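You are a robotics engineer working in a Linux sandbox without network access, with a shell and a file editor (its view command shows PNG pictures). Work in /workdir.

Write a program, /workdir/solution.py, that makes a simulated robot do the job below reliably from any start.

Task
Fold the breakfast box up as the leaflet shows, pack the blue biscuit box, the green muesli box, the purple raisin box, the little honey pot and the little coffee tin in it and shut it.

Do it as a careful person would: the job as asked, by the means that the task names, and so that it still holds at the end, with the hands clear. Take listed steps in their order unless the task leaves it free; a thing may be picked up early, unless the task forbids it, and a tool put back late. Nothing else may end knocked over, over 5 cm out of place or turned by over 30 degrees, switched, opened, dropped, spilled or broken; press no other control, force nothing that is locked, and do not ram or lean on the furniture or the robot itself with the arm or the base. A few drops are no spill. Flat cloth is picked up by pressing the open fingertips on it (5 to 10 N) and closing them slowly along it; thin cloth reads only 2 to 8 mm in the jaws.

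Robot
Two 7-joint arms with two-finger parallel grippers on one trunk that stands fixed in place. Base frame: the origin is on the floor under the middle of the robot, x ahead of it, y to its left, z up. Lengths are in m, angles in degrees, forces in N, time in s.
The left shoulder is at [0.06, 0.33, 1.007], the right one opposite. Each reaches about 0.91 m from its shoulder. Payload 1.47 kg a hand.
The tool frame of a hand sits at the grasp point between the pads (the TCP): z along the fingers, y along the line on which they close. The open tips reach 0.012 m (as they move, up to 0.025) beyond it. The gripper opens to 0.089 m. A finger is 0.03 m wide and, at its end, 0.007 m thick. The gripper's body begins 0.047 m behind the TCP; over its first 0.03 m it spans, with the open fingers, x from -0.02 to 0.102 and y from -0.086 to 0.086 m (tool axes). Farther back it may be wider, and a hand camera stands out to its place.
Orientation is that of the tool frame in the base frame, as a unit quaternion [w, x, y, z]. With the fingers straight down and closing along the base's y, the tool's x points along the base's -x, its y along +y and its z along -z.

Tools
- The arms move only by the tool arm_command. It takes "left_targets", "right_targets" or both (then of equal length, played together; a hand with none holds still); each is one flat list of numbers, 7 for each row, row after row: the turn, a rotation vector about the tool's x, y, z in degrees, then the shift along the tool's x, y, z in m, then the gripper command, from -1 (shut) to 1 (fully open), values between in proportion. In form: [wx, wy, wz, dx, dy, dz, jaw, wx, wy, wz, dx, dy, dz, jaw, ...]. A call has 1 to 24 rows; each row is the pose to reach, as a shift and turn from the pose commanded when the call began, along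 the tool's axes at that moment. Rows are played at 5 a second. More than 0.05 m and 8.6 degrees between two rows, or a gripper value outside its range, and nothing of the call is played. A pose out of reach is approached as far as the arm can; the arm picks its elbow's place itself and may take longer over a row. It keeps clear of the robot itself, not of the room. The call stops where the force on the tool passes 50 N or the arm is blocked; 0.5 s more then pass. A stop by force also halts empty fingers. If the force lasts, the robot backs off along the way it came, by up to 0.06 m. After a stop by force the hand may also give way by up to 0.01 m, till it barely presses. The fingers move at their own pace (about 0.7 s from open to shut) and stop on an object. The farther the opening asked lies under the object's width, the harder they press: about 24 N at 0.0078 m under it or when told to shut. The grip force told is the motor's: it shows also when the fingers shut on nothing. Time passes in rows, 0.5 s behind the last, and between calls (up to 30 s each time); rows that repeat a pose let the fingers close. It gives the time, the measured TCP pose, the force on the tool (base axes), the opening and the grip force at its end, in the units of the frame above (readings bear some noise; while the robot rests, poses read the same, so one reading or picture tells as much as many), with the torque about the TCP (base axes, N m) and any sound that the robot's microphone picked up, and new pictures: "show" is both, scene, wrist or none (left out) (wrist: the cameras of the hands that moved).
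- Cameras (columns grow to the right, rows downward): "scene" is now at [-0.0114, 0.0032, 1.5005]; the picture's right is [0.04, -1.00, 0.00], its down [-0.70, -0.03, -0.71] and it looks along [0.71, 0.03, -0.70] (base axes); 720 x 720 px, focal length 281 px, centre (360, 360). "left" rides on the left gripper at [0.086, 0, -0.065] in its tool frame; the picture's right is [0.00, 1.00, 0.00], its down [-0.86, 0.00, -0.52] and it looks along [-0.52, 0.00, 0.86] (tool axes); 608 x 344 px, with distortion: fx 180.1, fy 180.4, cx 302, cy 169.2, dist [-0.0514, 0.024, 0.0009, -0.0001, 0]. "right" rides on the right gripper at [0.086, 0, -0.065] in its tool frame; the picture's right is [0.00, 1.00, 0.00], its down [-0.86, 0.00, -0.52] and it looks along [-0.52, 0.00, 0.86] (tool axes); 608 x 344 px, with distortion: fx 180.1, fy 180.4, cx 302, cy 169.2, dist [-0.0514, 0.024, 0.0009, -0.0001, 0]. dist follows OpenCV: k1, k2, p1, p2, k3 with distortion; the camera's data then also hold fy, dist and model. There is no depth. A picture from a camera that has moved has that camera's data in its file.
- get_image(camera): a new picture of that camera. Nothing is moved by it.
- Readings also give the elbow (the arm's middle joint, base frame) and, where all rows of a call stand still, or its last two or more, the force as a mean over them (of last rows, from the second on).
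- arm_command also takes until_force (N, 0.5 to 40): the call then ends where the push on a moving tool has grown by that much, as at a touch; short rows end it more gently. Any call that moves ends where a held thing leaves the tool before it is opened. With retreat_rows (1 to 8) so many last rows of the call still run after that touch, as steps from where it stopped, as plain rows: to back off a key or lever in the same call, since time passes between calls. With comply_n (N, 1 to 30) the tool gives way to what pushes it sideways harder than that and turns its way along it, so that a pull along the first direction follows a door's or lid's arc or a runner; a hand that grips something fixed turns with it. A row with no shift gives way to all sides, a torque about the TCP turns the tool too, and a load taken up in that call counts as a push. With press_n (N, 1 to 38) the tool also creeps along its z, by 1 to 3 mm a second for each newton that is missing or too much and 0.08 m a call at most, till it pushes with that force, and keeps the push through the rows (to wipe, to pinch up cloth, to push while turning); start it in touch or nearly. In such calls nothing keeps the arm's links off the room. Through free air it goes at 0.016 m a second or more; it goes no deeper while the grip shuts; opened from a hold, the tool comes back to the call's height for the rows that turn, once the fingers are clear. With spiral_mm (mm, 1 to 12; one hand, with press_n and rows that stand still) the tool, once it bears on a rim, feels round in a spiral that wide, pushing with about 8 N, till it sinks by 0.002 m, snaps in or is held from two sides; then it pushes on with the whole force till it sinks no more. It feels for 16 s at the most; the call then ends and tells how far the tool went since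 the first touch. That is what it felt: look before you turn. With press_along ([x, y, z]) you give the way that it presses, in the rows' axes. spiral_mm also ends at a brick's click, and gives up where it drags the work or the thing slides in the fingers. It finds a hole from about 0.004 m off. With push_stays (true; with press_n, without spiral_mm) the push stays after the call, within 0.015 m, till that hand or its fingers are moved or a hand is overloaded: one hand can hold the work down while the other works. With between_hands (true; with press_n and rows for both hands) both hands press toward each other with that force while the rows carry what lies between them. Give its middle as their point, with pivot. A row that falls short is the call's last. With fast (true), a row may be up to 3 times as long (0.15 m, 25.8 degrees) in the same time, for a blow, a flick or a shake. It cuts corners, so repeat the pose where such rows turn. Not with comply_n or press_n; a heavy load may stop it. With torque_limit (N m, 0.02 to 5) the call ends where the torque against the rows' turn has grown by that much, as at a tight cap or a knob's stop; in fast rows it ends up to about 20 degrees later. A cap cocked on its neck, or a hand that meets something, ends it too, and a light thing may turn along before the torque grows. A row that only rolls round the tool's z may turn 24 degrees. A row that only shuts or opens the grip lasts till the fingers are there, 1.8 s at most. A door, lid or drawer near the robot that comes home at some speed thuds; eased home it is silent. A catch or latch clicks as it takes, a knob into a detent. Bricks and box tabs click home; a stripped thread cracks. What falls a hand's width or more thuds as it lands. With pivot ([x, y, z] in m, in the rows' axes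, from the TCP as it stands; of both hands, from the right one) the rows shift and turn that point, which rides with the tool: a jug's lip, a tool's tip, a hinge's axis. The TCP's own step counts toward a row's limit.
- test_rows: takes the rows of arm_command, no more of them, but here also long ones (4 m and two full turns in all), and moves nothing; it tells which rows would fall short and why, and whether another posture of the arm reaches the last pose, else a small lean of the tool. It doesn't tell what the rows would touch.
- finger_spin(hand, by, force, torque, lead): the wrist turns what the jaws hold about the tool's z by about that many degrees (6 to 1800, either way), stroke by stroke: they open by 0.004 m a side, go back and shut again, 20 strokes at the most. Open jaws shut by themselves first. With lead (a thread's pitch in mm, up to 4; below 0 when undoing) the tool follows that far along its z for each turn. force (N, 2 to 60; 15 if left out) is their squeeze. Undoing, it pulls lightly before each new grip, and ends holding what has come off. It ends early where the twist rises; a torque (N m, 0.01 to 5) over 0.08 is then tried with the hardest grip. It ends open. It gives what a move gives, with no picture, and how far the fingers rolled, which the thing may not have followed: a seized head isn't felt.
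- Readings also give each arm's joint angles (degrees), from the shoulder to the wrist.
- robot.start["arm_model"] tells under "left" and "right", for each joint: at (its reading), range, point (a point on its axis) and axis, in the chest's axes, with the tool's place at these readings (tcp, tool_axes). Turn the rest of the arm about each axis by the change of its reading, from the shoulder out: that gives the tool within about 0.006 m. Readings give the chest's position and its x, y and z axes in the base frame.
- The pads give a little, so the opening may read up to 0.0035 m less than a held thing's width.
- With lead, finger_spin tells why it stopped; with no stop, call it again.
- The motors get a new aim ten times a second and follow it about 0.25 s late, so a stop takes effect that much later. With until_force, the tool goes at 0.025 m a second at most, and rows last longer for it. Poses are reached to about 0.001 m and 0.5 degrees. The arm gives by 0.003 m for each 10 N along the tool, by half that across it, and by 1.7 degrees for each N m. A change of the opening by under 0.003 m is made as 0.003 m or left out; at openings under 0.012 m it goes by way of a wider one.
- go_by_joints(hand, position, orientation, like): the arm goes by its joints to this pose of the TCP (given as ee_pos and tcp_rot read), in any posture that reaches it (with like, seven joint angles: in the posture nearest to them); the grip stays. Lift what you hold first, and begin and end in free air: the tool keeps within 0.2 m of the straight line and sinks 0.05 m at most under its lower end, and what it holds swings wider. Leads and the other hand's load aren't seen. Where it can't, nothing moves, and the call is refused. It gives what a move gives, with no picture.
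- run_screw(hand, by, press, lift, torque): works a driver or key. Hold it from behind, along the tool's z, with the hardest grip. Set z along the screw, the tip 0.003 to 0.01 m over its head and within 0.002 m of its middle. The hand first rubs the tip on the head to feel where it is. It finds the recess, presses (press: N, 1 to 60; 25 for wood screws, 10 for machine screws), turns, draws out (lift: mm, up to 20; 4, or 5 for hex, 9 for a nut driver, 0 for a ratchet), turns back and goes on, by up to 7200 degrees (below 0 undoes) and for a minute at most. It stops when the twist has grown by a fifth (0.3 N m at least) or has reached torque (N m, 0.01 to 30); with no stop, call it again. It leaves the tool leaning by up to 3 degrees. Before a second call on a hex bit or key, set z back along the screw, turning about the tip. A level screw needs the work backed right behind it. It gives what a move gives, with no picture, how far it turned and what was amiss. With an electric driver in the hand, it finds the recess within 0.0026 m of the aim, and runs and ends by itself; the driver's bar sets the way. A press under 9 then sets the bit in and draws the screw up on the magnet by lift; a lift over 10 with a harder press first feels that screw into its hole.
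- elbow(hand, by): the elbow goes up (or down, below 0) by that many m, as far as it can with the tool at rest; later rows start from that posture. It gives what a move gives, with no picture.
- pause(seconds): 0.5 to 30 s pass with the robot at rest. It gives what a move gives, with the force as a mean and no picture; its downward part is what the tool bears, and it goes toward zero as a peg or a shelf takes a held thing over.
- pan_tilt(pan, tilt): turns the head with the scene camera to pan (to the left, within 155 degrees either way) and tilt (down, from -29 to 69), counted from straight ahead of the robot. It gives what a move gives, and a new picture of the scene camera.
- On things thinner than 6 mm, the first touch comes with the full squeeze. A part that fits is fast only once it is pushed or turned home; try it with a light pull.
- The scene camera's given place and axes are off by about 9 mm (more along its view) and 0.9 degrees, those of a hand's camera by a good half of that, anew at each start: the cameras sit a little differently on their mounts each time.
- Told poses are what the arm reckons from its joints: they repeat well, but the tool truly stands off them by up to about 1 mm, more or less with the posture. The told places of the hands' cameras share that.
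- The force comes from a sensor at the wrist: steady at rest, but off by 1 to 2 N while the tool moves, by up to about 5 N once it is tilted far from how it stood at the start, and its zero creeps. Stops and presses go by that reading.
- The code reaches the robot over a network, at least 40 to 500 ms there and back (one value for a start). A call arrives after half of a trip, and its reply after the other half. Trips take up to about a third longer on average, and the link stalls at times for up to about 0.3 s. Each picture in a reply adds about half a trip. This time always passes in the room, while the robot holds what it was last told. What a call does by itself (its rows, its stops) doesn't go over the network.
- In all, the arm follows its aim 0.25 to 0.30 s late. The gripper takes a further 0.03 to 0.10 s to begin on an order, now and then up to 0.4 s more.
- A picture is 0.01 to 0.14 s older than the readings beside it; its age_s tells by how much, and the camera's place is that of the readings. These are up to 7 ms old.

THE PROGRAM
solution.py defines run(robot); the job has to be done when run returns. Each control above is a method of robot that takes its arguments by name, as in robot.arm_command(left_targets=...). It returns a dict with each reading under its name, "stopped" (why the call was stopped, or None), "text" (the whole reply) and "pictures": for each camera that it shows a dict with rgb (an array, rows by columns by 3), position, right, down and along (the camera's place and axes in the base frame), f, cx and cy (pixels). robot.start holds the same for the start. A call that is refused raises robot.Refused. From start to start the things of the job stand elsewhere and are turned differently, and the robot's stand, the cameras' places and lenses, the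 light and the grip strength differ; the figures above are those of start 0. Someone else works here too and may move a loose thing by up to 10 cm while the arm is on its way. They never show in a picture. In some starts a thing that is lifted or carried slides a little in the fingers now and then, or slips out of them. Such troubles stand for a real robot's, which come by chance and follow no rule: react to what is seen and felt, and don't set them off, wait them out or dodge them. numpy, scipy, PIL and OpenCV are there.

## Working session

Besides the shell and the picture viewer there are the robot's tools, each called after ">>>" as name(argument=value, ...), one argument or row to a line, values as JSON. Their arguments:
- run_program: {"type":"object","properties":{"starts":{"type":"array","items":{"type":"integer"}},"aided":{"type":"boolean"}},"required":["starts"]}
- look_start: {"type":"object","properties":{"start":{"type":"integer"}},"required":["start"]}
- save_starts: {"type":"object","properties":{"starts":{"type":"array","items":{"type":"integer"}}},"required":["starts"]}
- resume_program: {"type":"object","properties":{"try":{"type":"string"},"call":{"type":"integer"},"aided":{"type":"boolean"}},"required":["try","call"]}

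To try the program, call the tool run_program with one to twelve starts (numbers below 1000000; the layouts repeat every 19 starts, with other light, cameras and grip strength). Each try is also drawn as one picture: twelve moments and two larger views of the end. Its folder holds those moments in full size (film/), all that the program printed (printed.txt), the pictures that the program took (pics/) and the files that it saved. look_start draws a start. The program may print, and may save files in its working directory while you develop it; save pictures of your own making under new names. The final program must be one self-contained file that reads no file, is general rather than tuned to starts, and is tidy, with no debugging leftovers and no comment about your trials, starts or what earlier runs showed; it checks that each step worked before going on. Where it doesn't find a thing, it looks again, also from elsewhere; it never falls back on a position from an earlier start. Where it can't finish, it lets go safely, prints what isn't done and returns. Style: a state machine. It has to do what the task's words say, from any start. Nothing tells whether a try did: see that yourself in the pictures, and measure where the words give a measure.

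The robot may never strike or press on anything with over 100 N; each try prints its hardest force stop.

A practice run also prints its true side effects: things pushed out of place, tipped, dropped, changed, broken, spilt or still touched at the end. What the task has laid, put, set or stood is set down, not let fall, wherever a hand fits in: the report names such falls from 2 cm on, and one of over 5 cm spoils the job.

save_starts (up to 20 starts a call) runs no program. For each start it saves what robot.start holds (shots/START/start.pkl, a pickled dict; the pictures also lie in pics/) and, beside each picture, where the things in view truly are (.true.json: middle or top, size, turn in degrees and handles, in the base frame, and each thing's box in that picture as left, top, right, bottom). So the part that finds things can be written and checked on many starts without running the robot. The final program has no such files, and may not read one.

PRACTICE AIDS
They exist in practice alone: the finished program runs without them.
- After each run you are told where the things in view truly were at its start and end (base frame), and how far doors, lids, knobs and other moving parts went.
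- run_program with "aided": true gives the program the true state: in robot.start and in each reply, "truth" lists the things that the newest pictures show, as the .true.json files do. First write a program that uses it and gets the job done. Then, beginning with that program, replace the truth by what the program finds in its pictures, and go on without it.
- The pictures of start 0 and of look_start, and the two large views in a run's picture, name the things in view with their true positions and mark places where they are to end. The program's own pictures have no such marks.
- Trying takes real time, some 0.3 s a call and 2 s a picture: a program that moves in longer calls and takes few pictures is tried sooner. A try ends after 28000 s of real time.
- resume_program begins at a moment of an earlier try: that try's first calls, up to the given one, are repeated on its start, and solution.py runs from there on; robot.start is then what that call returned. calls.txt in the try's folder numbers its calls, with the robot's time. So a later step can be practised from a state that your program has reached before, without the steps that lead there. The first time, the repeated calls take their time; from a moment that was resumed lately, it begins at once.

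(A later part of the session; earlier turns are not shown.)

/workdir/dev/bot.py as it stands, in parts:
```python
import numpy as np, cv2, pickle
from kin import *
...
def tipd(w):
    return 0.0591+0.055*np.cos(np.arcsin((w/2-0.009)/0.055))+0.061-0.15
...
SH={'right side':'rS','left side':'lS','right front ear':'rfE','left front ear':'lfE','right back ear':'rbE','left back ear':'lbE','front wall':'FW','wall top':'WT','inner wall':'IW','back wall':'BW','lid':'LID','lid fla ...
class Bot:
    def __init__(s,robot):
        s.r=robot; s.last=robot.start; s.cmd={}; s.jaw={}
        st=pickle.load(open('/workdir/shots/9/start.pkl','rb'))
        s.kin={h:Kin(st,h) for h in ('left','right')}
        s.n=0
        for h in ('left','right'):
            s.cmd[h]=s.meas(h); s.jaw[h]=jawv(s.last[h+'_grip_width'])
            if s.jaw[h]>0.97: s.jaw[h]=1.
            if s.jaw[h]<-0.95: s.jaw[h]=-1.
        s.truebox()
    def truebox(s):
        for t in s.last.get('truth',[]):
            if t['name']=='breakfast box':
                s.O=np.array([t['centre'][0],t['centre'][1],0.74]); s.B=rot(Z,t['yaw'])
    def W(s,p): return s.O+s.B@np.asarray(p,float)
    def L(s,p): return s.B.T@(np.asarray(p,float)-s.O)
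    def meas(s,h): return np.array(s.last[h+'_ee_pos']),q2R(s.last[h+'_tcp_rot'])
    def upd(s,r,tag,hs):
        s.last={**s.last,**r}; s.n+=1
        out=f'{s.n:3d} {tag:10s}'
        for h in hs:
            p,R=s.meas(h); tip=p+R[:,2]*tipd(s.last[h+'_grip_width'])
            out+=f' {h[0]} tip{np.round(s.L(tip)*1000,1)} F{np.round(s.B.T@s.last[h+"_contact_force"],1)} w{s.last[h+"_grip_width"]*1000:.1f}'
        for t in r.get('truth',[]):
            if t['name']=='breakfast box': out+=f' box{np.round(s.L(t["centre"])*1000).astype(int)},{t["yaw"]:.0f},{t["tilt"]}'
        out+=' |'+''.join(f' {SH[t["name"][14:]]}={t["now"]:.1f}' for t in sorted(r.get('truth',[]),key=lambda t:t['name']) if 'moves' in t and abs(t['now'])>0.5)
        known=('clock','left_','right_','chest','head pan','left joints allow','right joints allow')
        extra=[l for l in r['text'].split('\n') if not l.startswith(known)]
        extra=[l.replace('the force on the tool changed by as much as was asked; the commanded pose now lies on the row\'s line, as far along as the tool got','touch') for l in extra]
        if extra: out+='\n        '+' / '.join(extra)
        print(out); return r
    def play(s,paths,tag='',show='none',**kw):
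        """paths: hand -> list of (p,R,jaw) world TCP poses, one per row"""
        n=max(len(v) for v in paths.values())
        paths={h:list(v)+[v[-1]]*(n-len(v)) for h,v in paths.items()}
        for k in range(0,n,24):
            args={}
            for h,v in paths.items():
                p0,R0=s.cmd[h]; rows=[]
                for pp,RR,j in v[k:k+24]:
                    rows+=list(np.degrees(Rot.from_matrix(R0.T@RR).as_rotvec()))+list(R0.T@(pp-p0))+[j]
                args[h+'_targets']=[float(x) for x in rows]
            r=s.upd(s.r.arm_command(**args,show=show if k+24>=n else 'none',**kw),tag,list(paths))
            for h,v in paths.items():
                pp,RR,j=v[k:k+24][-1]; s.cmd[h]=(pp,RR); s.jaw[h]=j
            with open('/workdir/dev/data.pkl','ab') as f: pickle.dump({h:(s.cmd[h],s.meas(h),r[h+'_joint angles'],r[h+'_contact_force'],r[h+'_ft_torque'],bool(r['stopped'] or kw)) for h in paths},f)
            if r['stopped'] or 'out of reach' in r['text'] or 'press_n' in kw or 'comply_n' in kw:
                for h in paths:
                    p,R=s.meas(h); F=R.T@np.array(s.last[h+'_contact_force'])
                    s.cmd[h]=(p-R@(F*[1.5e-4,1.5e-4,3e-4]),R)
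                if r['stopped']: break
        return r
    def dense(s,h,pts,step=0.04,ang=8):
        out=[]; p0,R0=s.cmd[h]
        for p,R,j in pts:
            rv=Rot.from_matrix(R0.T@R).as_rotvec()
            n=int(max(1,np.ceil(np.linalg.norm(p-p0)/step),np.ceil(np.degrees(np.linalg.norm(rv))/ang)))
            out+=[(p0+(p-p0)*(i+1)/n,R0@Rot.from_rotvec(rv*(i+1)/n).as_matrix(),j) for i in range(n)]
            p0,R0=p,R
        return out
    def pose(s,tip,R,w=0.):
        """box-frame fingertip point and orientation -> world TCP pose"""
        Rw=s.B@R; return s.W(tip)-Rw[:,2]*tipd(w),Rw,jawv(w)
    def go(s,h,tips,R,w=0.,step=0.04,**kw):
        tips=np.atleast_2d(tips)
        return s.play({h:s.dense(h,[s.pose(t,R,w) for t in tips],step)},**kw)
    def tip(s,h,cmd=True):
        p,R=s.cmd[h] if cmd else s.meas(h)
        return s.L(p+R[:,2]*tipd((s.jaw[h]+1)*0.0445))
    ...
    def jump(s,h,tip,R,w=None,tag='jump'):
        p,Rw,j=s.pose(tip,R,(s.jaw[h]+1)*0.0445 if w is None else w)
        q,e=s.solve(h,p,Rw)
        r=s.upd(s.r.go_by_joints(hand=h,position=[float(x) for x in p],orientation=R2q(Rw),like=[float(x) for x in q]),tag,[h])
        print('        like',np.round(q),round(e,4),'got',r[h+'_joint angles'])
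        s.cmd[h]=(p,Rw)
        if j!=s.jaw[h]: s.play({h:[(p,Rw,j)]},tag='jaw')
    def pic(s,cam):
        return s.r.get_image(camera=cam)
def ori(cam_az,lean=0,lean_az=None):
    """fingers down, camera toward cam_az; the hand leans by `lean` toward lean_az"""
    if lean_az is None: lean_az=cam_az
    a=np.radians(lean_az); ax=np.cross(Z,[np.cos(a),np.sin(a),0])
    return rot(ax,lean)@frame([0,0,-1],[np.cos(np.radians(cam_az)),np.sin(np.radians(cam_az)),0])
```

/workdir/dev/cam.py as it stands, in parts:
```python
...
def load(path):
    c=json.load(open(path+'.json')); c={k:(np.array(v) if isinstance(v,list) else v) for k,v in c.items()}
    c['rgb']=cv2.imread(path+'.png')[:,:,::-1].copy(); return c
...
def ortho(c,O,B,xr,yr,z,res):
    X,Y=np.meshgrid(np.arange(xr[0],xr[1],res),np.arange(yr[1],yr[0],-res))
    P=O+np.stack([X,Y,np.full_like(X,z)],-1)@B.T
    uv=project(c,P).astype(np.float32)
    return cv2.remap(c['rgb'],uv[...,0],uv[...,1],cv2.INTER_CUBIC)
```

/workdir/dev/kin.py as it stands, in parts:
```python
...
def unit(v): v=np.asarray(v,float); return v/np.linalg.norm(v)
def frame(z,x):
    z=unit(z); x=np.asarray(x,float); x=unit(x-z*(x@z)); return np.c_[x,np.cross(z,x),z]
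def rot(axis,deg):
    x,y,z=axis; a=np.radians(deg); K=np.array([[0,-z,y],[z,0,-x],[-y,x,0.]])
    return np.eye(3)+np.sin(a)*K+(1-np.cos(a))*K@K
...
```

View /workdir/v/a.png

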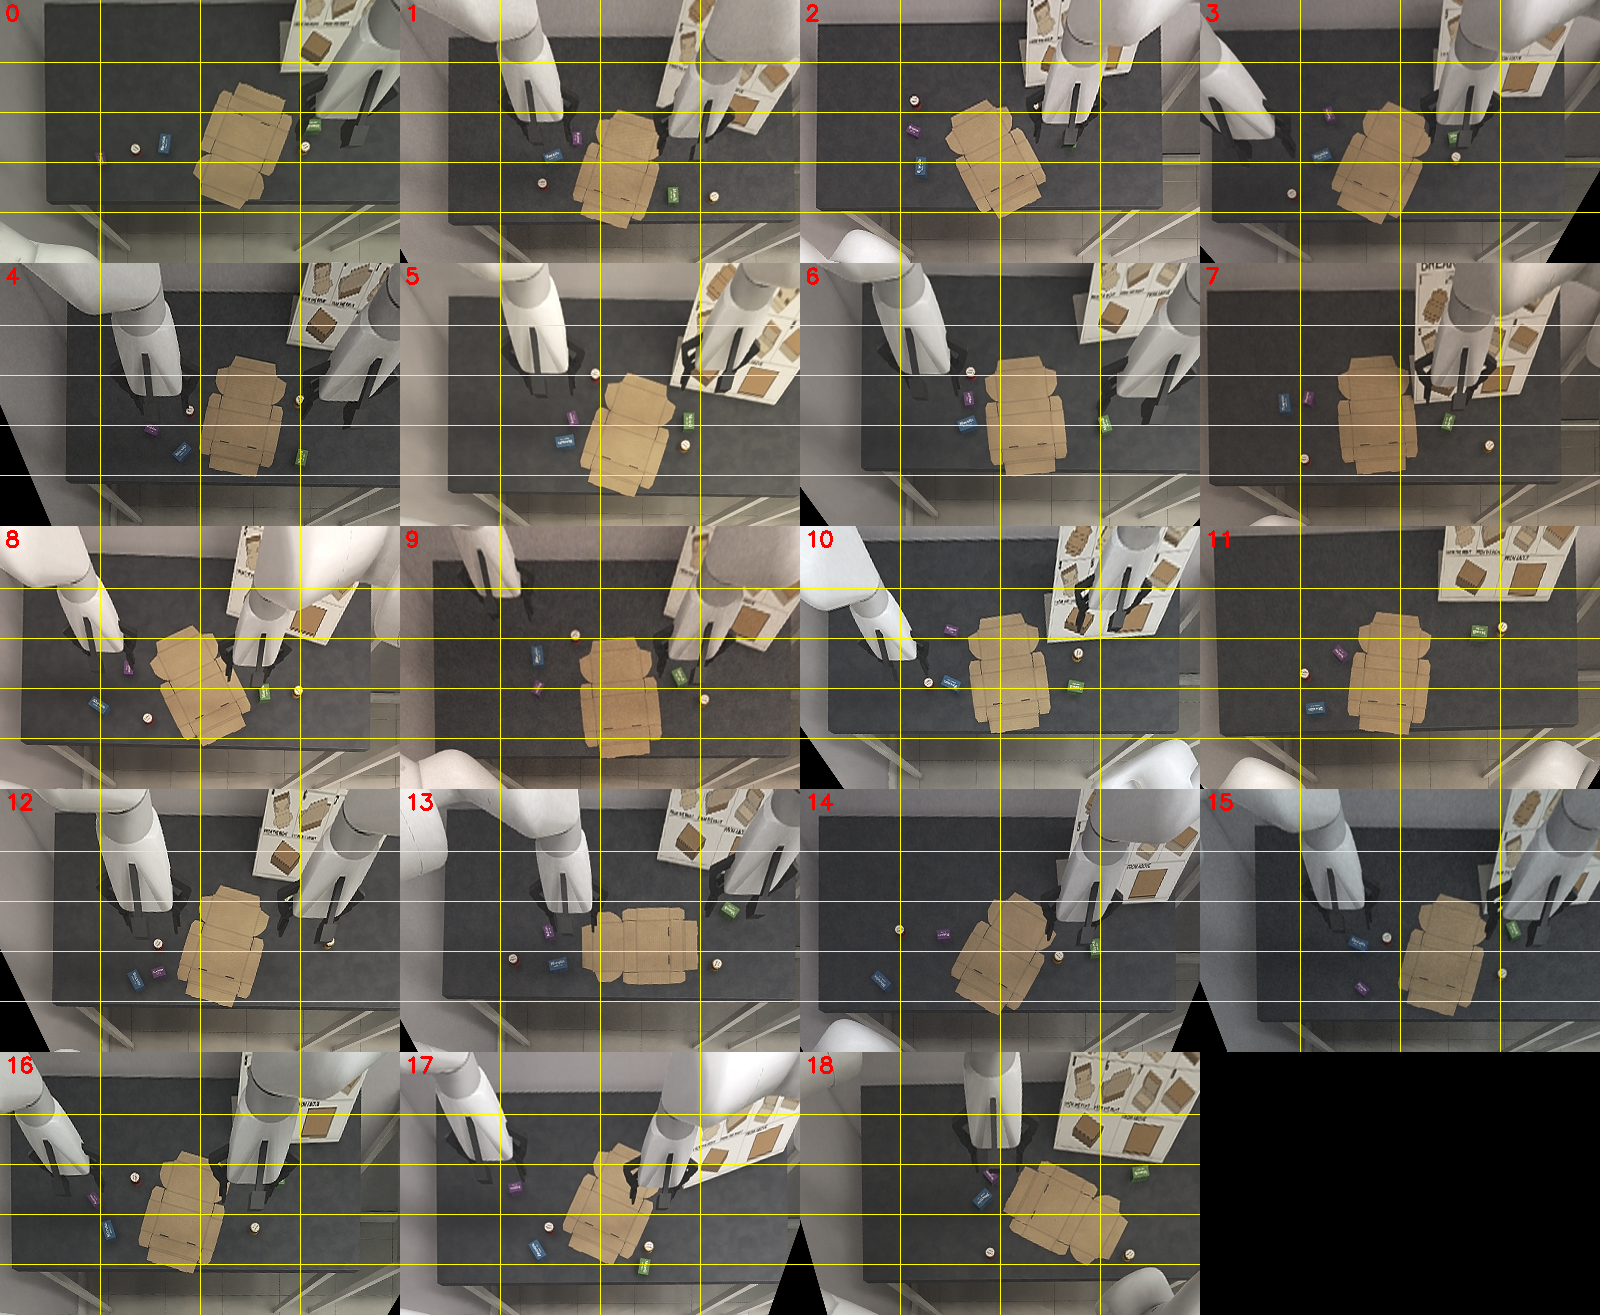

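```bash
cd /workdir; python3 - <<'E'
s=open('dev/bot.py').read()
s=s.replace("""    def __init__(s,robot):
        s.r=robot;""","""    def __init__(s,robot,resume=None):
        sys.stdout=open('/workdir/log.txt','w',buffering=1)
        s.ang={}; s.pb=None; s.states={}
        s.r=robot;""")
s=s.replace("import numpy as np, cv2, pickle","import numpy as np, cv2, pickle, sys")
s=s.replace("""        s.truebox()
    def truebox""","""        s.truebox()
        if resume:
            st=pickle.load(open(f'/workdir/runs/{resume[0]}/states.pkl','rb')); s.n=resume[1]
            s.states={k:v for k,v in st.items() if k<=s.n}
            s.cmd,s.jaw,s.O,s.B,s.ang,last=pickle.loads(st[s.n]); s.last={**last,**s.last}
    def save(s):
        s.states[s.n]=pickle.dumps((s.cmd,s.jaw,s.O,s.B,s.ang,{k:v for k,v in s.last.items() if k!='pictures'})); pickle.dump(s.states,open('states.pkl','wb'))
    def wait(s,t,*hs):
        r=s.upd(s.r.pause(seconds=t),'wait',hs); s.save(); return r
    def truebox""")
a=s.index("        out=f'{s.n:3d}"); b=s.index("        known=")
s=s[:a]+"""        out=f'{s.n:3d} {tag}'
        f=lambda v,k=1:','.join(f'{x:.{k}f}' for x in v)
        for h in hs:
            p,R=s.meas(h); tip=p+R[:,2]*tipd(s.last[h+'_grip_width'])
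            out+=f' {h[0]}({f(s.L(tip)*1000)}) F({f(s.B.T@s.last[h+"_contact_force"])}) w{s.last[h+"_grip_width"]*1000:.0f}'
        for t in r.get('truth',[]):
            if t['name']=='breakfast box':
                pb=f' box({f(s.L(t["centre"])*1000,0)}),{t["yaw"]:.0f},{t["tilt"]}'
                if pb.replace('-0','0')!=s.pb: out+=pb
                s.pb=pb.replace('-0','0')
        for t in sorted(r.get('truth',[]),key=lambda t:t['name']):
            if 'moves' in t:
                k=SH[t["name"][14:]]
                if abs(t['now']-s.ang.get(k,0))>0.7: out+=f' {k}={t["now"]:.0f}'; s.ang[k]=t['now']
"""+s[b:]
s=s.replace("""                if r['stopped']: break
        return r""","""            s.save()
            if r['stopped']: break
        return r""")
s=s.replace("""        print('        like',np.round(q),round(e,4),'got',r[h+'_joint angles'])
        s.cmd[h]=(p,Rw)""","""        if e>0.001 or np.abs(q-r[h+'_joint angles']).max()>40: print('        like',np.round(q),round(e,4),'got',r[h+'_joint angles'])
        s.cmd[h]=(p,Rw); s.save()""")
s=s.replace("""        return s.r.get_image(camera=cam)""","""        s.n+=1; r=s.r.get_image(camera=cam); s.save(); return r""")
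open('dev/bot.py','w').write(s)
E
cat > solution.py <<'E'
import sys; sys.path.insert(0,'/workdir/dev'); sys.dont_write_bytecode=True
from bot import *
def run(robot):
    b=Bot(robot)
    b.jump('right',[0.3,0,0.25],ori(0),0.089)
    R=ori(180,0)
    b.jump('left',[-0.1,0,0.2],R,0.089)
    for p in ([-0.03,-0.1,0.1],[-0.03,0.02,0.1],[-0.06,0.15,0.1]):
        b.go('left',p,ori(180,20),w=0.089,show='wrist')
    b.go('left',[0,0,0.02],R,w=0.089)
    b.go('left',[0,0,-0.004],R,w=0.089,step=0.005,tag='press')
    b.go('left',[-0.06,0,-0.004],R,w=0.089,step=0.01,tag='drag')
    b.go('left',[-0.06,0,-0.004],ori(200),w=0.089,step=0.01,tag='turn')
    b.go('left',[-0.06,0,-0.010],ori(200),w=0.089,step=0.01,tag='press')
    b.go('left',[-0.06,0,-0.010],ori(180),w=0.089,step=0.01,tag='turn')
    b.go('left',[-0.09,0.01,-0.010],ori(180),w=0.089,step=0.01,tag='drag')
    b.go('left',[-0.09,0.01,0.1],ori(180),w=0.089,step=0.01,tag='up')
E
```

```text
(no output)
```

>>> run_program(
  starts=[9],
  aided=true,
)

```text
start 9: the program ran to its end; ended at 31 s after 13 calls; force stops 0; side effects: none; picture: runs/010_start9/film.png
truly, at the start (base frame, m): breakfast box middle [0.5, -0.082, 0.741], turned -84.0 degrees; blue biscuit box middle [0.702, 0.236, 0.75], turned 6.0 degrees; breakfast box inside top [0.501, -0.081, 0.743], turned -84.0 degrees; green muesli box middle [0.622, -0.304, 0.75], turned -153.0 degrees; purple raisin box middle [0.582, 0.238, 0.749], turned 155.0 degrees; little honey pot middle [0.535, -0.399, 0.75], turned 70.0 degrees; little coffee tin middle [0.778, 0.092, 0.75], turned -45.0 degrees; breakfast box right front ear middle [0.42, -0.217, 0.741], turned to -0.0 degrees (shut 90.0, open 0.0); breakfast box right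 side middle [0.512, -0.208, 0.741], turned to 0.0 degrees (shut 90.0, open 0.0); breakfast box front wall middle [0.408, -0.091, 0.741], turned to -0.0 degrees (shut 90.0, open 0.0); breakfast box wall top middle [0.38, -0.094, 0.741], turned to -0.0 degrees (shut 90.0, open 0.0); breakfast box left back ear middle [0.578, 0.053, 0.741], turned to 0.0 degrees (shut 90.0, open 0.0); breakfast box inner wall middle [0.352, -0.096, 0.741], turned to -0.0 degrees (shut 90.0, open 0.0); breakfast box left lid wing middle [0.669, 0.051, 0.741], turned to 0.0 degrees (shut 90.0, open 0.0); breakfast box left side middle [0.487, 0.044, 0.741], turned to 0.0 degrees (shut 90.0, open 0.0); breakfast box right back ear middle [0.603, -0.198, 0.741], turned to 0.0 degrees (shut 90.0, open 0.0)
truly, at the end (base frame, m): breakfast box middle [0.501, -0.005, 0.741], turned -87.0 degrees; blue biscuit box middle [0.702, 0.236, 0.75], turned 6.0 degrees; breakfast box inside top [0.503, -0.005, 0.743], turned -87.0 degrees; green muesli box middle [0.622, -0.304, 0.75], turned -153.0 degrees; purple raisin box middle [0.582, 0.238, 0.749], turned 155.0 degrees; little honey pot middle [0.535, -0.399, 0.75], turned 70.0 degrees; little coffee tin middle [0.783, 0.109, 0.75], turned -47.0 degrees; breakfast box back wall middle [0.593, 0.0, 0.741], turned to 0.0 degrees (shut 90.0, open 0.0); breakfast box front wall middle [0.41, -0.01, 0.742], turned to 0.1 degrees (shut 90.0, open 0.0); breakfast box left side middle [0.494, 0.121, 0.742], turned to 0.1 degrees (shut 90.0, open 0.0); breakfast box wall top middle [0.381, -0.012, 0.742], turned to -0.0 degrees (shut 90.0, open 0.0); breakfast box right side middle [0.508, -0.132, 0.742], turned to 0.2 degrees (shut 90.0, open 0.0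); breakfast box left back ear middle [0.585, 0.126, 0.742], turned to 0.1 degrees (shut 90.0, open 0.0); breakfast box left front ear middle [0.402, 0.116, 0.742], turned to 0.0 degrees (shut 90.0, open 0.0); breakfast box inner wall middle [0.353, -0.013, 0.742], turned to -0.0 degrees (shut 90.0, open 0.0); breakfast box right back ear middle [0.599, -0.126, 0.742], turned to 0.2 degrees (shut 90.0, open 0.0)
truly, parts that move: breakfast box right front ear turns from 90 (shut) to 0 (open) degrees: -0 at the start, -0 to -0 on the way, 0 at the end; breakfast box right side turns from 90 (shut) to 0 (open) degrees: 0 at the start, 0 to 0.2 on the way, 0.2 at the end; breakfast box front wall turns from 90 (shut) to 0 (open) degrees: -0 at the start, -0 to 0.1 on the way, 0.1 at the end; breakfast box wall top turns from 90 (shut) to 0 (open) degrees: -0 at the start, -0 to -0 on the way, -0 at the end; breakfast box left back ear turns from 90 (shut) to 0 (open) degrees: 0 at the start, 0 to 0.1 on the way, 0.1 at the end; breakfast box inner wall turns from 90 (shut) to 0 (open) degrees: -0 at the start, -0 to -0 on the way, -0 at the end; breakfast box left lid wing turns from 90 (shut) to 0 (open) degrees: 0 at the start, 0 to 0 on the way, 0 at the end; breakfast box left side turns from 90 (shut) to 0 (open) degrees: 0 at the start, 0 to 0.1 on the way, 0.1 at the end
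```

```bash
cd /workdir; cat log.txt; ls runs/010_start9/pics; cat runs/010_start9/calls.txt | tail -3
```

```text
  1 jump r(300.0,-0.0,249.8) F(0.0,0.0,0.0) w89 box(0,0,1),-84,0
  2 jump l(-99.6,0.2,199.6) F(-0.2,-0.1,0.0) w89
  3  l(-30.3,-100.0,100.1) F(-0.3,-0.1,-0.3) w89
  4  l(-29.8,20.3,99.5) F(-0.4,0.1,-0.4) w89
  5  l(-59.7,149.5,100.8) F(0.1,-0.4,-0.1) w89
  6  l(0.1,0.9,20.7) F(-0.1,-0.1,0.0) w89
  7 press l(1.0,1.9,2.7) F(-3.1,-2.5,11.3) w89 box(0,1,1),-84,0
  8 drag l(-55.9,1.4,2.4) F(2.6,0.0,5.0) w90 box(-46,3,1),-85,0
  9 turn l(-57.8,3.5,2.0) F(0.3,0.8,7.5) w90 box(-47,2,1),-85,0
 10 press l(-57.8,3.8,1.7) F(-3.1,-1.8,16.5) w90
 11 turn l(-55.4,2.6,0.0) F(2.6,-0.6,11.9) w91
 12 drag l(-84.4,11.1,-1.1) F(3.2,-2.5,10.6) w92 box(-72,10,1),-87,0
 13 up l(-90.8,10.9,20.2) F(-0.2,-0.2,0.3) w89 box(-76,9,1),-87,0
        stopped in row 4 (left hand): the held thing left the tool; the commanded pose is now the measured one
000_left.json
000_left.png
000_right.json
000_right.png
000_scene.json
000_scene.png
005_left.json
005_left.png
006_left.json
006_left.png
007_left.json
007_left.png
11 27.9 s arm_command
12 29.6 s arm_command
13 30.9 s arm_command
```

```bash
cd /workdir; cat > dev/t3.py <<'E'
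import sys; sys.path.insert(0,'dev')
from kin import *; from cam import *
O=np.array([0.5,-0.082,0.74]); B=rot([0,0,1],-84)
ims=[]
for n,yr in (('007',(0.04,0.3)),('005',(-0.19,0.04))):
    c=load(f'runs/010_start9/pics/{n}_left')
    res=0.00025; xr=(-0.17,0.17)
    im=ortho(c,O,B,xr,yr,0.0026,res)
    im=np.clip(im*1.5,0,255).astype(np.uint8)
    for x in np.arange(-0.16,0.17,0.02):
        u=int(round((x-xr[0])/res)); cv2.line(im,(u,0),(u,8),(255,255,0),1); cv2.putText(im,f'{x*1000:.0f}',(u-12,22),0,0.4,(255,255,0),1)
        for y in np.arange(-0.18,0.3,0.02):
            v=int(round((yr[1]-y)/res)); cv2.circle(im,(u,v),1,(0,255,255),-1); cv2.putText(im,f'{y*1000:.0f}',(2,v+4),0,0.4,(255,255,0),1)
    ims.append(im)
cv2.imwrite('v/a.png',np.vstack(ims)[:,:,::-1])
E
python3 dev/t3.py
```

```text
(no output)
```

View /workdir/v/a.png

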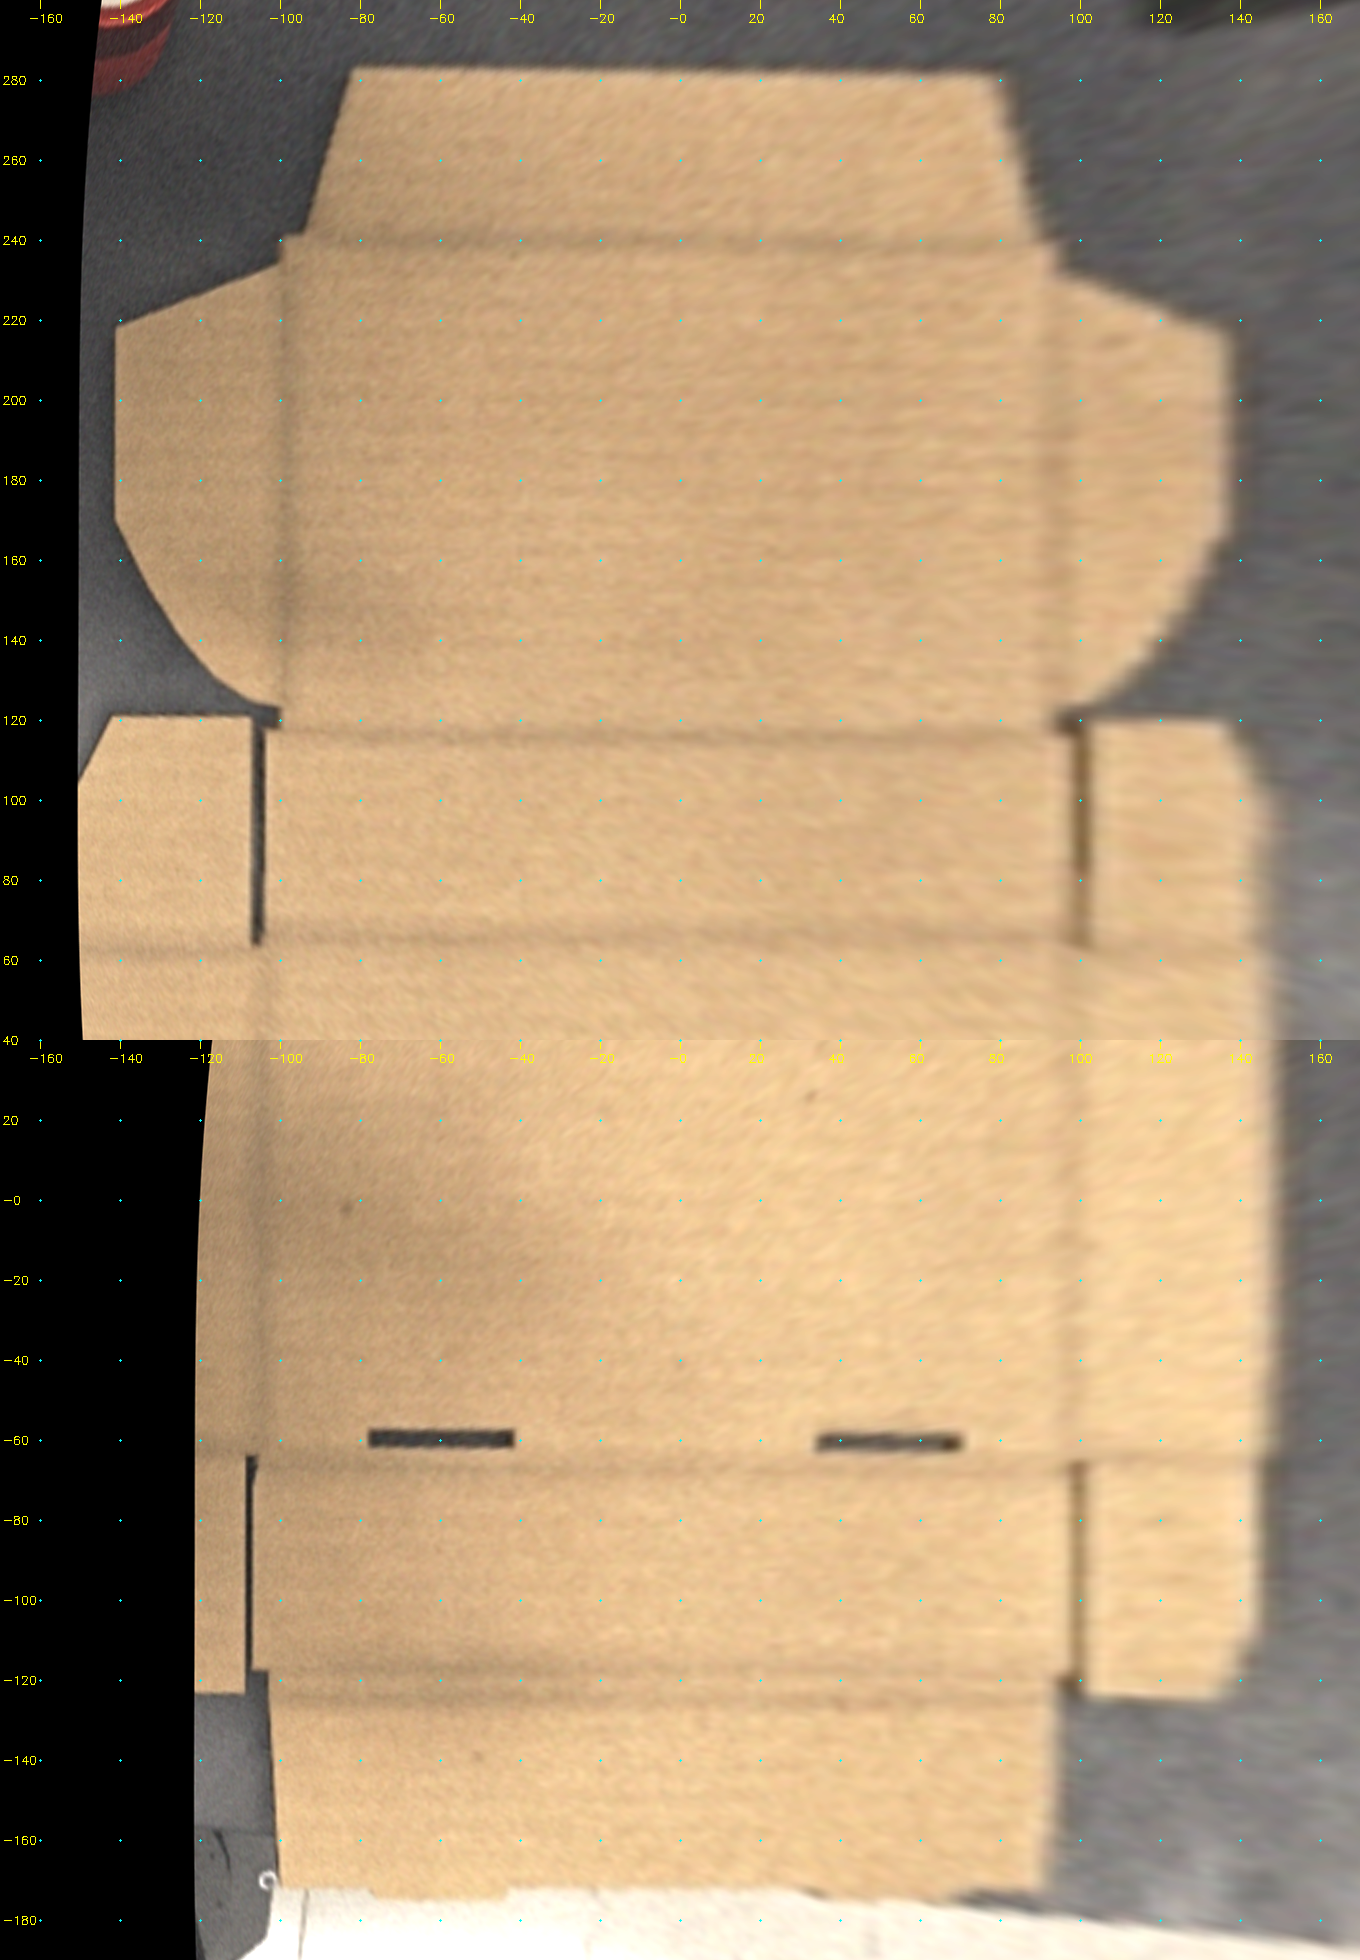

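```bash
cd /workdir; cat > solution.py <<'E'
import sys; sys.path.insert(0,'/workdir/dev'); sys.dont_write_bytecode=True
from bot import *
def run(robot):
    b=Bot(robot)
    b.O=np.array([0.44,-0.3,0.74]); b.B=np.eye(3)
    for az,ds in ((-90,(4,12,20,28,34,40,46,52,60)),(180,(4,30,50,60,70))):
        R=ori(az if az!=180 else 0) 
        if az==180: break
        b.jump('right',[-0.07,0,0.15],R,0.0)
        for d in ds:
            b.go('right',[-0.075 if d>38 else -0.05,0,-d/1000],R)
            b.go('right',[0.02,0,-d/1000],R,until_force=2,tag=f'd={d}')
            t=b.tip('right'); b.go('right',t-[0.03,0,0],R)
        b.go('right',[-0.07,0,0.15],R)
    R=ori(0,0)
    b.jump('right',[-0.1,0,0.15],R,0.0)
    for d in (4,20,40,50,60):
        b.go('right',[-0.05,0,-d/1000],R)
        b.go('right',[0.02,0,-d/1000],R,until_force=2,tag=f'd={d}')
        t=b.tip('right'); b.go('right',t-[0.03,0,0],R)
E
```

```text
(no output)
```

>>> run_program(
  starts=[11],
)

```text
start 11: the program ran to its end; ended at 76 s after 46 calls; force stops 0; side effects: none; picture: runs/011_start11/film.png
truly, at the start (base frame, m): breakfast box middle [0.586, 0.031, 0.741], turned -98.0 degrees; blue biscuit box middle [0.504, 0.311, 0.75], turned 95.0 degrees; breakfast box inside top [0.588, 0.031, 0.743], turned -98.0 degrees; green muesli box middle [0.773, -0.315, 0.75], turned 84.0 degrees; purple raisin box middle [0.711, 0.213, 0.749], turned 43.0 degrees; little honey pot middle [0.785, -0.402, 0.75], turned -39.0 degrees; little coffee tin middle [0.635, 0.349, 0.75], turned -98.0 degrees
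truly, at the end (base frame, m): breakfast box middle [0.586, 0.031, 0.741], turned -98.0 degrees; blue biscuit box middle [0.504, 0.311, 0.75], turned 95.0 degrees; breakfast box inside top [0.588, 0.031, 0.743], turned -98.0 degrees; green muesli box middle [0.773, -0.315, 0.75], turned 84.0 degrees; purple raisin box middle [0.711, 0.213, 0.749], turned 43.0 degrees; little honey pot middle [0.785, -0.402, 0.75], turned -39.0 degrees; little coffee tin middle [0.635, 0.349, 0.75], turned -98.0 degrees; breakfast box right front ear middle [0.477, -0.081, 0.741], turned to -0.0 degrees (shut 90.0, open 0.0); breakfast box right side middle [0.569, -0.094, 0.741], turned to 0.0 degrees (shut 90.0, open 0.0); breakfast box right back ear middle [0.659, -0.107, 0.741], turned to 0.0 degrees (shut 90.0, open 0.0); breakfast box inner wall middle [0.44, 0.052, 0.741], turned to -0.0 degrees (shut 90.0, open 0.0); breakfast box wall top middle [0.467, 0.048, 0.741], turned to -0.0 degrees (shut 90.0, open 0.0); breakfast box front wall middle [0.495, 0.044, 0.741], turned to -0.0 degrees (shut 90.0, open 0.0); breakfast box right lid wing middle [0.75, -0.109, 0.741], turned to 0.0 degrees (shut 90.0, open 0.0); breakfast box back wall middle [0.677, 0.018, 0.741], turned to -0.0 degrees (shut 90.0, open 0.0)
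truly, parts that move: breakfast box right front ear turns from 90 (shut) to 0 (open) degrees: -0 at the start, -0 to -0 on the way, -0 at the end; breakfast box right side turns from 90 (shut) to 0 (open) degrees: 0 at the start, 0 to 0 on the way, 0 at the end; breakfast box right back ear turns from 90 (shut) to 0 (open) degrees: 0 at the start, 0 to 0 on the way, 0 at the end; breakfast box inner wall turns from 90 (shut) to 0 (open) degrees: -0 at the start, -0 to -0 on the way, -0 at the end; breakfast box wall top turns from 90 (shut) to 0 (open) degrees: -0 at the start, -0 to -0 on the way, -0 at the end; breakfast box front wall turns from 90 (shut) to 0 (open) degrees: -0 at the start, -0 to -0 on the way, -0 at the end; breakfast box right lid wing turns from 90 (shut) to 0 (open) degrees: 0 at the start, 0 to 0 on the way, 0 at the end; breakfast box back wall turns from 90 (shut) to 0 (open) degrees: -0 at the start, -0 to -0 on the way, -0 at the end
```

```bash
cd /workdir; grep -e 'd=' -e like -e reach log.txt
```

```text
  4 d=4 r(-16.3,-0.5,-3.7) F(-0.7,-0.2,0.1) w0
  7 d=12 r(-23.2,0.3,-12.7) F(-0.4,0.0,-0.5) w0
 10 d=20 r(-23.1,-0.3,-19.7) F(-0.8,-0.1,0.4) w0
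 13 d=28 r(-23.2,-0.1,-28.4) F(-0.9,0.1,0.3) w0
 16 d=34 r(-23.3,1.2,-34.5) F(-1.3,0.1,0.5) w0
 19 d=40 r(-23.0,-0.1,-39.7) F(-0.7,0.0,-0.1) w0
 22 d=46 r(-27.5,0.1,-44.7) F(-0.1,-0.3,-0.3) w0
 25 d=52 r(-36.3,-0.3,-53.2) F(-0.1,-0.2,-0.1) w0
 28 d=60 r(-53.0,-0.2,-59.0) F(0.2,-0.4,2.1) w0
 33 d=4 r(-24.9,-0.1,-4.7) F(-0.8,0.1,-0.2) w0
 36 d=20 r(-25.0,-0.1,-20.4) F(-1.0,-0.2,-0.1) w0
 39 d=40 r(-24.9,0.9,-40.0) F(-0.6,-0.3,-0.3) w0
 42 d=50 r(-24.9,-1.0,-49.5) F(-0.3,-0.1,-0.1) w0
 45 d=60 r(-24.9,0.8,-60.2) F(-0.6,0.0,-0.7) w0
```

```bash
cd /workdir; cat > dev/prim.py <<'E'
from bot import *
def dirv(az): return np.array([np.cos(np.radians(az)),np.sin(np.radians(az)),0])
def low(R,w=0.):
    """how far the lowest corner of the fingertips lies under their middle"""
    return 0.015*abs(R[2,0])+(w/2+0.0063)*abs(R[2,1])
def hold(b,h,xy,R,F=17):
    z=0.0026+low(R)
    b.go(h,[[*xy,0.075],[*xy,z+0.004]],R)
    rad=b.W([*xy,0])-b.kin[h].pt[0]; rad[2]=0; rad=b.B.T@unit(rad)
    b.go(h,np.array([*xy,z])-F*(0.00033*rad+0.0007*Z),R,step=0.004,tag='hold')
def unhold(b,h,z=0.09):
    R=b.B.T@b.cmd[h][1]; t=b.tip(h,False)
    b.go(h,t+[0,0,0.002],R,step=0.004)
    b.go(h,[t[0],t[1],z],R,tag='unhold')
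class Two:
    def __init__(s,b,h,c,az,w=0.089,cam=1):
        s.b=b;s.h=h;s.c=np.array([*c,0.]);s.n=dirv(az);s.t=np.cross(Z,s.n);s.w=w;s.cam=cam
    def tipR(s,A,B=None):
        if B is None: B=A
        sp=s.w+0.007
        a=s.c+s.n*A[0]+s.t*sp/2+Z*A[1]; c=s.c+s.n*B[0]-s.t*sp/2+Z*B[1]
        y=unit(a-c); x=unit(np.cross(y,Z))
        return (a+c)/2+0.015*x,frame(-np.cross(x,y),x*s.cam)
    def go(s,L,step=0.002,**k):
        P=[s.b.pose(*(s.tipR(*p) if isinstance(p[0],tuple) else s.tipR(p)),s.w) for p in L]
        return s.b.play({s.h:s.b.dense(s.h,P,step,8 if step>0.02 else 2)},**k)
    def lift(s,L,d=0.007,amax=90,parts=1):
        s.go([((L+0.006,0.07),(L+0.014,0.07)),((L+0.006,0.008),(L+0.014,0.008))],0.04)
        s.go([((L+0.006,0.0),(L+0.014,0.0)),((L-d,0.0),(L,0.0005)),((L-d,0.006),(L,0.0005)),((L,0.006),(L-d,0.0005)),((L,0.003),(L-d,0.003))],0.003,tag='catch')
        def arc(a):
            dd=np.interp(a,[0,20,45],[d,d,0.002]); r=np.radians(a); dz=np.interp(a,[10,60,90],[0.005,0.006,0.012])
            return ((L-dd)*np.cos(r),(L-0.3*dd)*np.sin(r)-dz)
        a0=np.degrees(0.009/L)
        A=np.linspace(a0,amax,20)
        for k in np.array_split(A,parts): s.go([arc(a) for a in k],0.012,tag=f'arc{k[-1]:.0f}')
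def side(b,h,sx,t=8):
    T=Two(b,h,(sx*0.1015,0),90-90*sx)
    T.lift(0.0505)
    f=lambda a,r=0.038,e=0.0013:(r*np.cos(np.radians(a))+e*np.sin(np.radians(a)),0.0013+r*np.sin(np.radians(a))-e*np.cos(np.radians(a)))
    T.go([f(a) for a in np.linspace(95,140,8)],0.01,tag='over')
    b.wait(t)
    T.go([f(a) for a in np.linspace(130,90,4)]+[(0.022,0.04),(0.025,0.07)],0.02,tag='release')
def ear(b,h,sx,sy,amax=145,t=3,z=0.014):
    R=ori(90-90*sx)
    def f(a,r=0.040,e=0.0185):
        a=np.radians(a); return [sx*(0.1015-r*np.sin(a)+e*np.cos(a)),sy*(0.0631+r*np.cos(a)+e*np.sin(a)),z]
    p=np.array(f(0))+[sx*0.02,0,0]
    b.go(h,[p+Z*0.06,p],R)
    for a0,a1 in ((0,45),(45,90),(90,amax)):
        b.go(h,[f(a) for a in np.linspace(a0,a1,5)],R,step=0.012,tag=f'ear{a1}')
    b.wait(t)
    b.go(h,[f(a) for a in np.linspace(amax,70,5)]+[f(70)+Z*0.06],R,tag='release')
E
cat > solution.py <<'E'
import sys; sys.path.insert(0,'/workdir/dev'); sys.dont_write_bytecode=True
from prim import *
def run(robot):
    b=Bot(robot)
    b.jump('left',[-0.15,0,0.2],ori(180,12),0)
    b.jump('right',[0.2,0,0.2],ori(0),0.089)
    hold(b,'left',(-0.03,0),ori(180,12))
    side(b,'right',1)
    unhold(b,'left')
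    b.go('left',[-0.18,0,0.09],ori(180),w=0.089)
    hold(b,'right',(0.03,0),ori(0,12))
    side(b,'left',-1)
    ear(b,'left',-1,-1)
    ear(b,'left',-1,1)
    unhold(b,'right')
    b.go('right',[0.15,0,0.09],ori(0))
    hold(b,'left',(-0.04,0),ori(180,12))
    ear(b,'right',1,1)
    ear(b,'right',1,-1)
    b.pic('scene');b.pic('left');b.pic('right')
E
```

```text
(no output)
```

>>> run_program(
  starts=[9],
  aided=true,
)

```text
start 9: the program ran to its end; ended at 145 s after 54 calls; force stops 0; side effects: brekkie is still touched; picture: runs/012_start9/film.png
truly, at the start (base frame, m): breakfast box middle [0.5, -0.082, 0.741], turned -84.0 degrees; blue biscuit box middle [0.702, 0.236, 0.75], turned 6.0 degrees; breakfast box inside top [0.501, -0.081, 0.743], turned -84.0 degrees; green muesli box middle [0.622, -0.304, 0.75], turned -153.0 degrees; purple raisin box middle [0.582, 0.238, 0.749], turned 155.0 degrees; little honey pot middle [0.535, -0.399, 0.75], turned 70.0 degrees; little coffee tin middle [0.778, 0.092, 0.75], turned -45.0 degrees; breakfast box right front ear middle [0.42, -0.217, 0.741], turned to -0.0 degrees (shut 90.0, open 0.0); breakfast box right side middle [0.512, -0.208, 0.741], turned to 0.0 degrees (shut 90.0, open 0.0); breakfast box front wall middle [0.408, -0.091, 0.741], turned to -0.0 degrees (shut 90.0, open 0.0); breakfast box wall top middle [0.38, -0.094, 0.741], turned to -0.0 degrees (shut 90.0, open 0.0); breakfast box left back ear middle [0.578, 0.053, 0.741], turned to 0.0 degrees (shut 90.0, open 0.0); breakfast box inner wall middle [0.352, -0.096, 0.741], turned to -0.0 degrees (shut 90.0, open 0.0); breakfast box left lid wing middle [0.669, 0.051, 0.741], turned to 0.0 degrees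 (shut 90.0, open 0.0); breakfast box left side middle [0.487, 0.044, 0.741], turned to 0.0 degrees (shut 90.0, open 0.0); breakfast box right back ear middle [0.603, -0.198, 0.741], turned to 0.0 degrees (shut 90.0, open 0.0)
truly, at the end (base frame, m): breakfast box middle [0.501, -0.083, 0.741], turned -84.0 degrees; blue biscuit box middle [0.702, 0.236, 0.75], turned 6.0 degrees; breakfast box inside top [0.503, -0.083, 0.743], turned -84.0 degrees; green muesli box middle [0.622, -0.304, 0.75], turned -153.0 degrees; purple raisin box middle [0.582, 0.238, 0.749], turned 155.0 degrees; little honey pot middle [0.535, -0.399, 0.75], turned 70.0 degrees; little coffee tin middle [0.778, 0.092, 0.75], turned -45.0 degrees; breakfast box left side middle [0.49, 0.023, 0.766], turned to 78.2 degrees (shut 90.0, open 0.0); breakfast box right front ear middle [0.441, -0.168, 0.772], turned to 79.6 degrees (shut 90.0, open 0.0); breakfast box left front ear middle [0.426, -0.012, 0.772], turned to 81.0 degrees (shut 90.0, open 0.0); breakfast box left back ear middle [0.56, 0.003, 0.772], turned to 81.5 degrees (shut 90.0, open 0.0); breakfast box front wall middle [0.41, -0.092, 0.742], turned to 0.0 degrees (shut 90.0, open 0.0); breakfast box back wall middle [0.592, -0.074, 0.741], turned to 0.1 degrees (shut 90.0, open 0.0); breakfast box wall top middle [0.382, -0.095, 0.742], turned to -0.0 degrees (shut 90.0, open 0.0); breakfast box right side middle [0.512, -0.189, 0.766], turned to 78.6 degrees (shut 90.0, open 0.0); breakfast box inner wall middle [0.354, -0.098, 0.742], turned to -0.0 degrees (shut 90.0, open 0.0)
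truly, parts that move: breakfast box right front ear turns from 90 (shut) to 0 (open) degrees: -0 at the start, -3.8 to 139.4 on the way, 79.6 at the end; breakfast box right side turns from 90 (shut) to 0 (open) degrees: 0 at the start, 0 to 136.4 on the way, 78.6 at the end; breakfast box front wall turns from 90 (shut) to 0 (open) degrees: -0 at the start, -0 to -0 on the way, 0 at the end; breakfast box wall top turns from 90 (shut) to 0 (open) degrees: -0 at the start, -0 to -0 on the way, -0 at the end; breakfast box left back ear turns from 90 (shut) to 0 (open) degrees: 0 at the start, -4.6 to 142.4 on the way, 81.5 at the end; breakfast box inner wall turns from 90 (shut) to 0 (open) degrees: -0 at the start, -0 to -0 on the way, -0 at the end; breakfast box left lid wing turns from 90 (shut) to 0 (open) degrees: 0 at the start, 0 to 0 on the way, -0 at the end; breakfast box left side turns from 90 (shut) to 0 (open) degrees: 0 at the start, 0 to 136.8 on the way, 78.2 at the end
```

```bash
cd /workdir; cat log.txt
```

```text
  1 jump l(-152.6,-0.0,211.9) F(-0.2,-0.1,-0.2) w89 box(0,0,1),-84,0
  2 jaw l(-150.1,0.1,200.1) F(-0.2,-0.1,-0.2) w0
  3 jump r(200.0,0.1,199.8) F(0.4,-0.0,-0.1) w89
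  4  l(-29.4,-0.8,9.7) F(-0.4,-0.1,-0.3) w0
  5 hold l(-31.2,-0.5,5.5) F(-1.7,-1.6,17.2) w0
  6  r(177.0,1.6,8.3) F(-0.1,-0.1,-0.1) w89
  7 catch r(167.8,-1.6,2.6) F(6.8,-1.0,-0.9) w89 box(-1,0,1),-84,0 rS=8
  8 arc90 r(117.6,0.4,38.9) F(2.8,0.4,0.8) w89 rS=89
  9 over r(89.3,0.2,28.8) F(4.2,-0.5,4.1) w89 rbE=-2 rfE=-2 rS=136
 10 wait rbE=-4 rfE=-4 rS=136
 11 release r(141.9,-0.3,70.0) F(0.2,-0.1,-0.4) w89 rbE=-1 rfE=-1 rS=80
 12  l(-32.1,-0.4,6.5) F(-0.0,-0.2,-0.2) w0
 13 unhold l(-32.7,-0.5,90.2) F(-0.2,-0.3,-0.4) w0
 14  l(-179.4,-0.1,89.6) F(-0.0,-0.2,0.1) w89
 15  r(29.8,-0.1,10.3) F(0.0,0.2,-0.2) w0
 16 hold r(30.0,-0.9,5.3) F(-0.8,-2.1,20.3) w0
 17  l(-176.4,-1.1,8.5) F(-0.1,0.1,0.0) w89
 18 catch l(-167.6,2.6,1.7) F(-4.2,1.1,-1.3) w89 box(1,1,1),-84,0 lS=7
 19 arc90 l(-118.2,0.6,38.3) F(-2.6,0.5,0.9) w89 lS=88
 20 over l(-89.5,0.6,28.3) F(-4.5,-1.6,4.4) w89 lbE=-2 lfE=-2 lS=136
 21 wait lbE=-5 lfE=-5 lS=137
 22 release l(-141.4,0.4,69.9) F(0.2,-0.1,-0.2) w89 lbE=-1 lfE=-1 lS=81
 23  l(-139.4,-103.3,14.4) F(0.2,0.1,0.4) w0
 24 ear45 l(-86.6,-103.9,13.8) F(-1.1,-0.3,0.0) w0 lfE=42 lS=90
 25 ear90 l(-61.2,-81.5,14.1) F(-0.3,-0.9,0.2) w0 lfE=85
 26 ear145 l(-63.4,-40.3,14.0) F(0.7,-0.4,0.5) w0 lfE=142 lS=81
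 27 wait lS=80
 28 release l(-70.7,-93.9,74.6) F(0.2,-0.2,0.0) w0 lfE=81 lS=79
 29  l(-139.7,103.3,13.5) F(-0.2,0.0,-0.1) w0
 30 ear45 l(-86.5,104.3,13.3) F(-0.5,0.8,0.1) w0 lbE=42 lS=90
 31 ear90 l(-61.6,81.6,14.0) F(-0.4,0.6,-0.1) w0 lbE=86
 32 ear145 l(-62.7,40.6,14.1) F(0.5,0.5,0.2) w0 lbE=142 lS=80
 33 wait
 34 release l(-69.7,93.8,73.3) F(-0.1,0.1,0.5) w0 lbE=82 lS=78
 35  r(32.4,-0.2,6.3) F(-0.1,0.2,0.0) w0
 36 unhold r(32.9,-0.2,89.4) F(0.0,0.2,-0.1) w0
 37  r(150.0,-0.1,90.0) F(0.1,0.2,0.1) w0
 38  l(-38.9,-0.3,10.0) F(0.5,-0.2,-0.1) w0
 39 hold l(-40.6,-0.6,5.5) F(-1.8,-1.9,17.5) w0
 40  r(140.3,103.6,14.6) F(0.0,0.0,0.1) w0
 41 ear45 r(86.0,104.3,14.8) F(0.7,0.9,-0.2) w0 rbE=44 rS=90
 42 ear90 r(61.0,81.5,14.3) F(0.4,0.6,0.0) w0 rbE=86
 43 ear145 r(63.5,40.7,14.0) F(-0.1,0.6,0.1) w0 rbE=140 rS=82
 44 wait rS=81
 45 release r(70.7,93.6,74.6) F(0.1,0.1,0.0) w0 rbE=80 rS=79
 46  r(140.6,-103.7,14.1) F(0.1,0.1,0.0) w0
 47 ear45 r(86.5,-104.6,13.9) F(1.3,-0.2,-0.6) w0 rfE=43 rS=90
 48 ear90 r(61.5,-82.0,13.9) F(0.4,-0.5,-0.2) w0 rfE=85
 49 ear145 r(63.7,-41.5,14.1) F(-0.1,-0.8,0.1) w0 rfE=139 rS=82
 50 wait
 51 release r(70.0,-94.8,74.3) F(0.5,-0.2,-0.2) w0 rfE=80 rS=79
```

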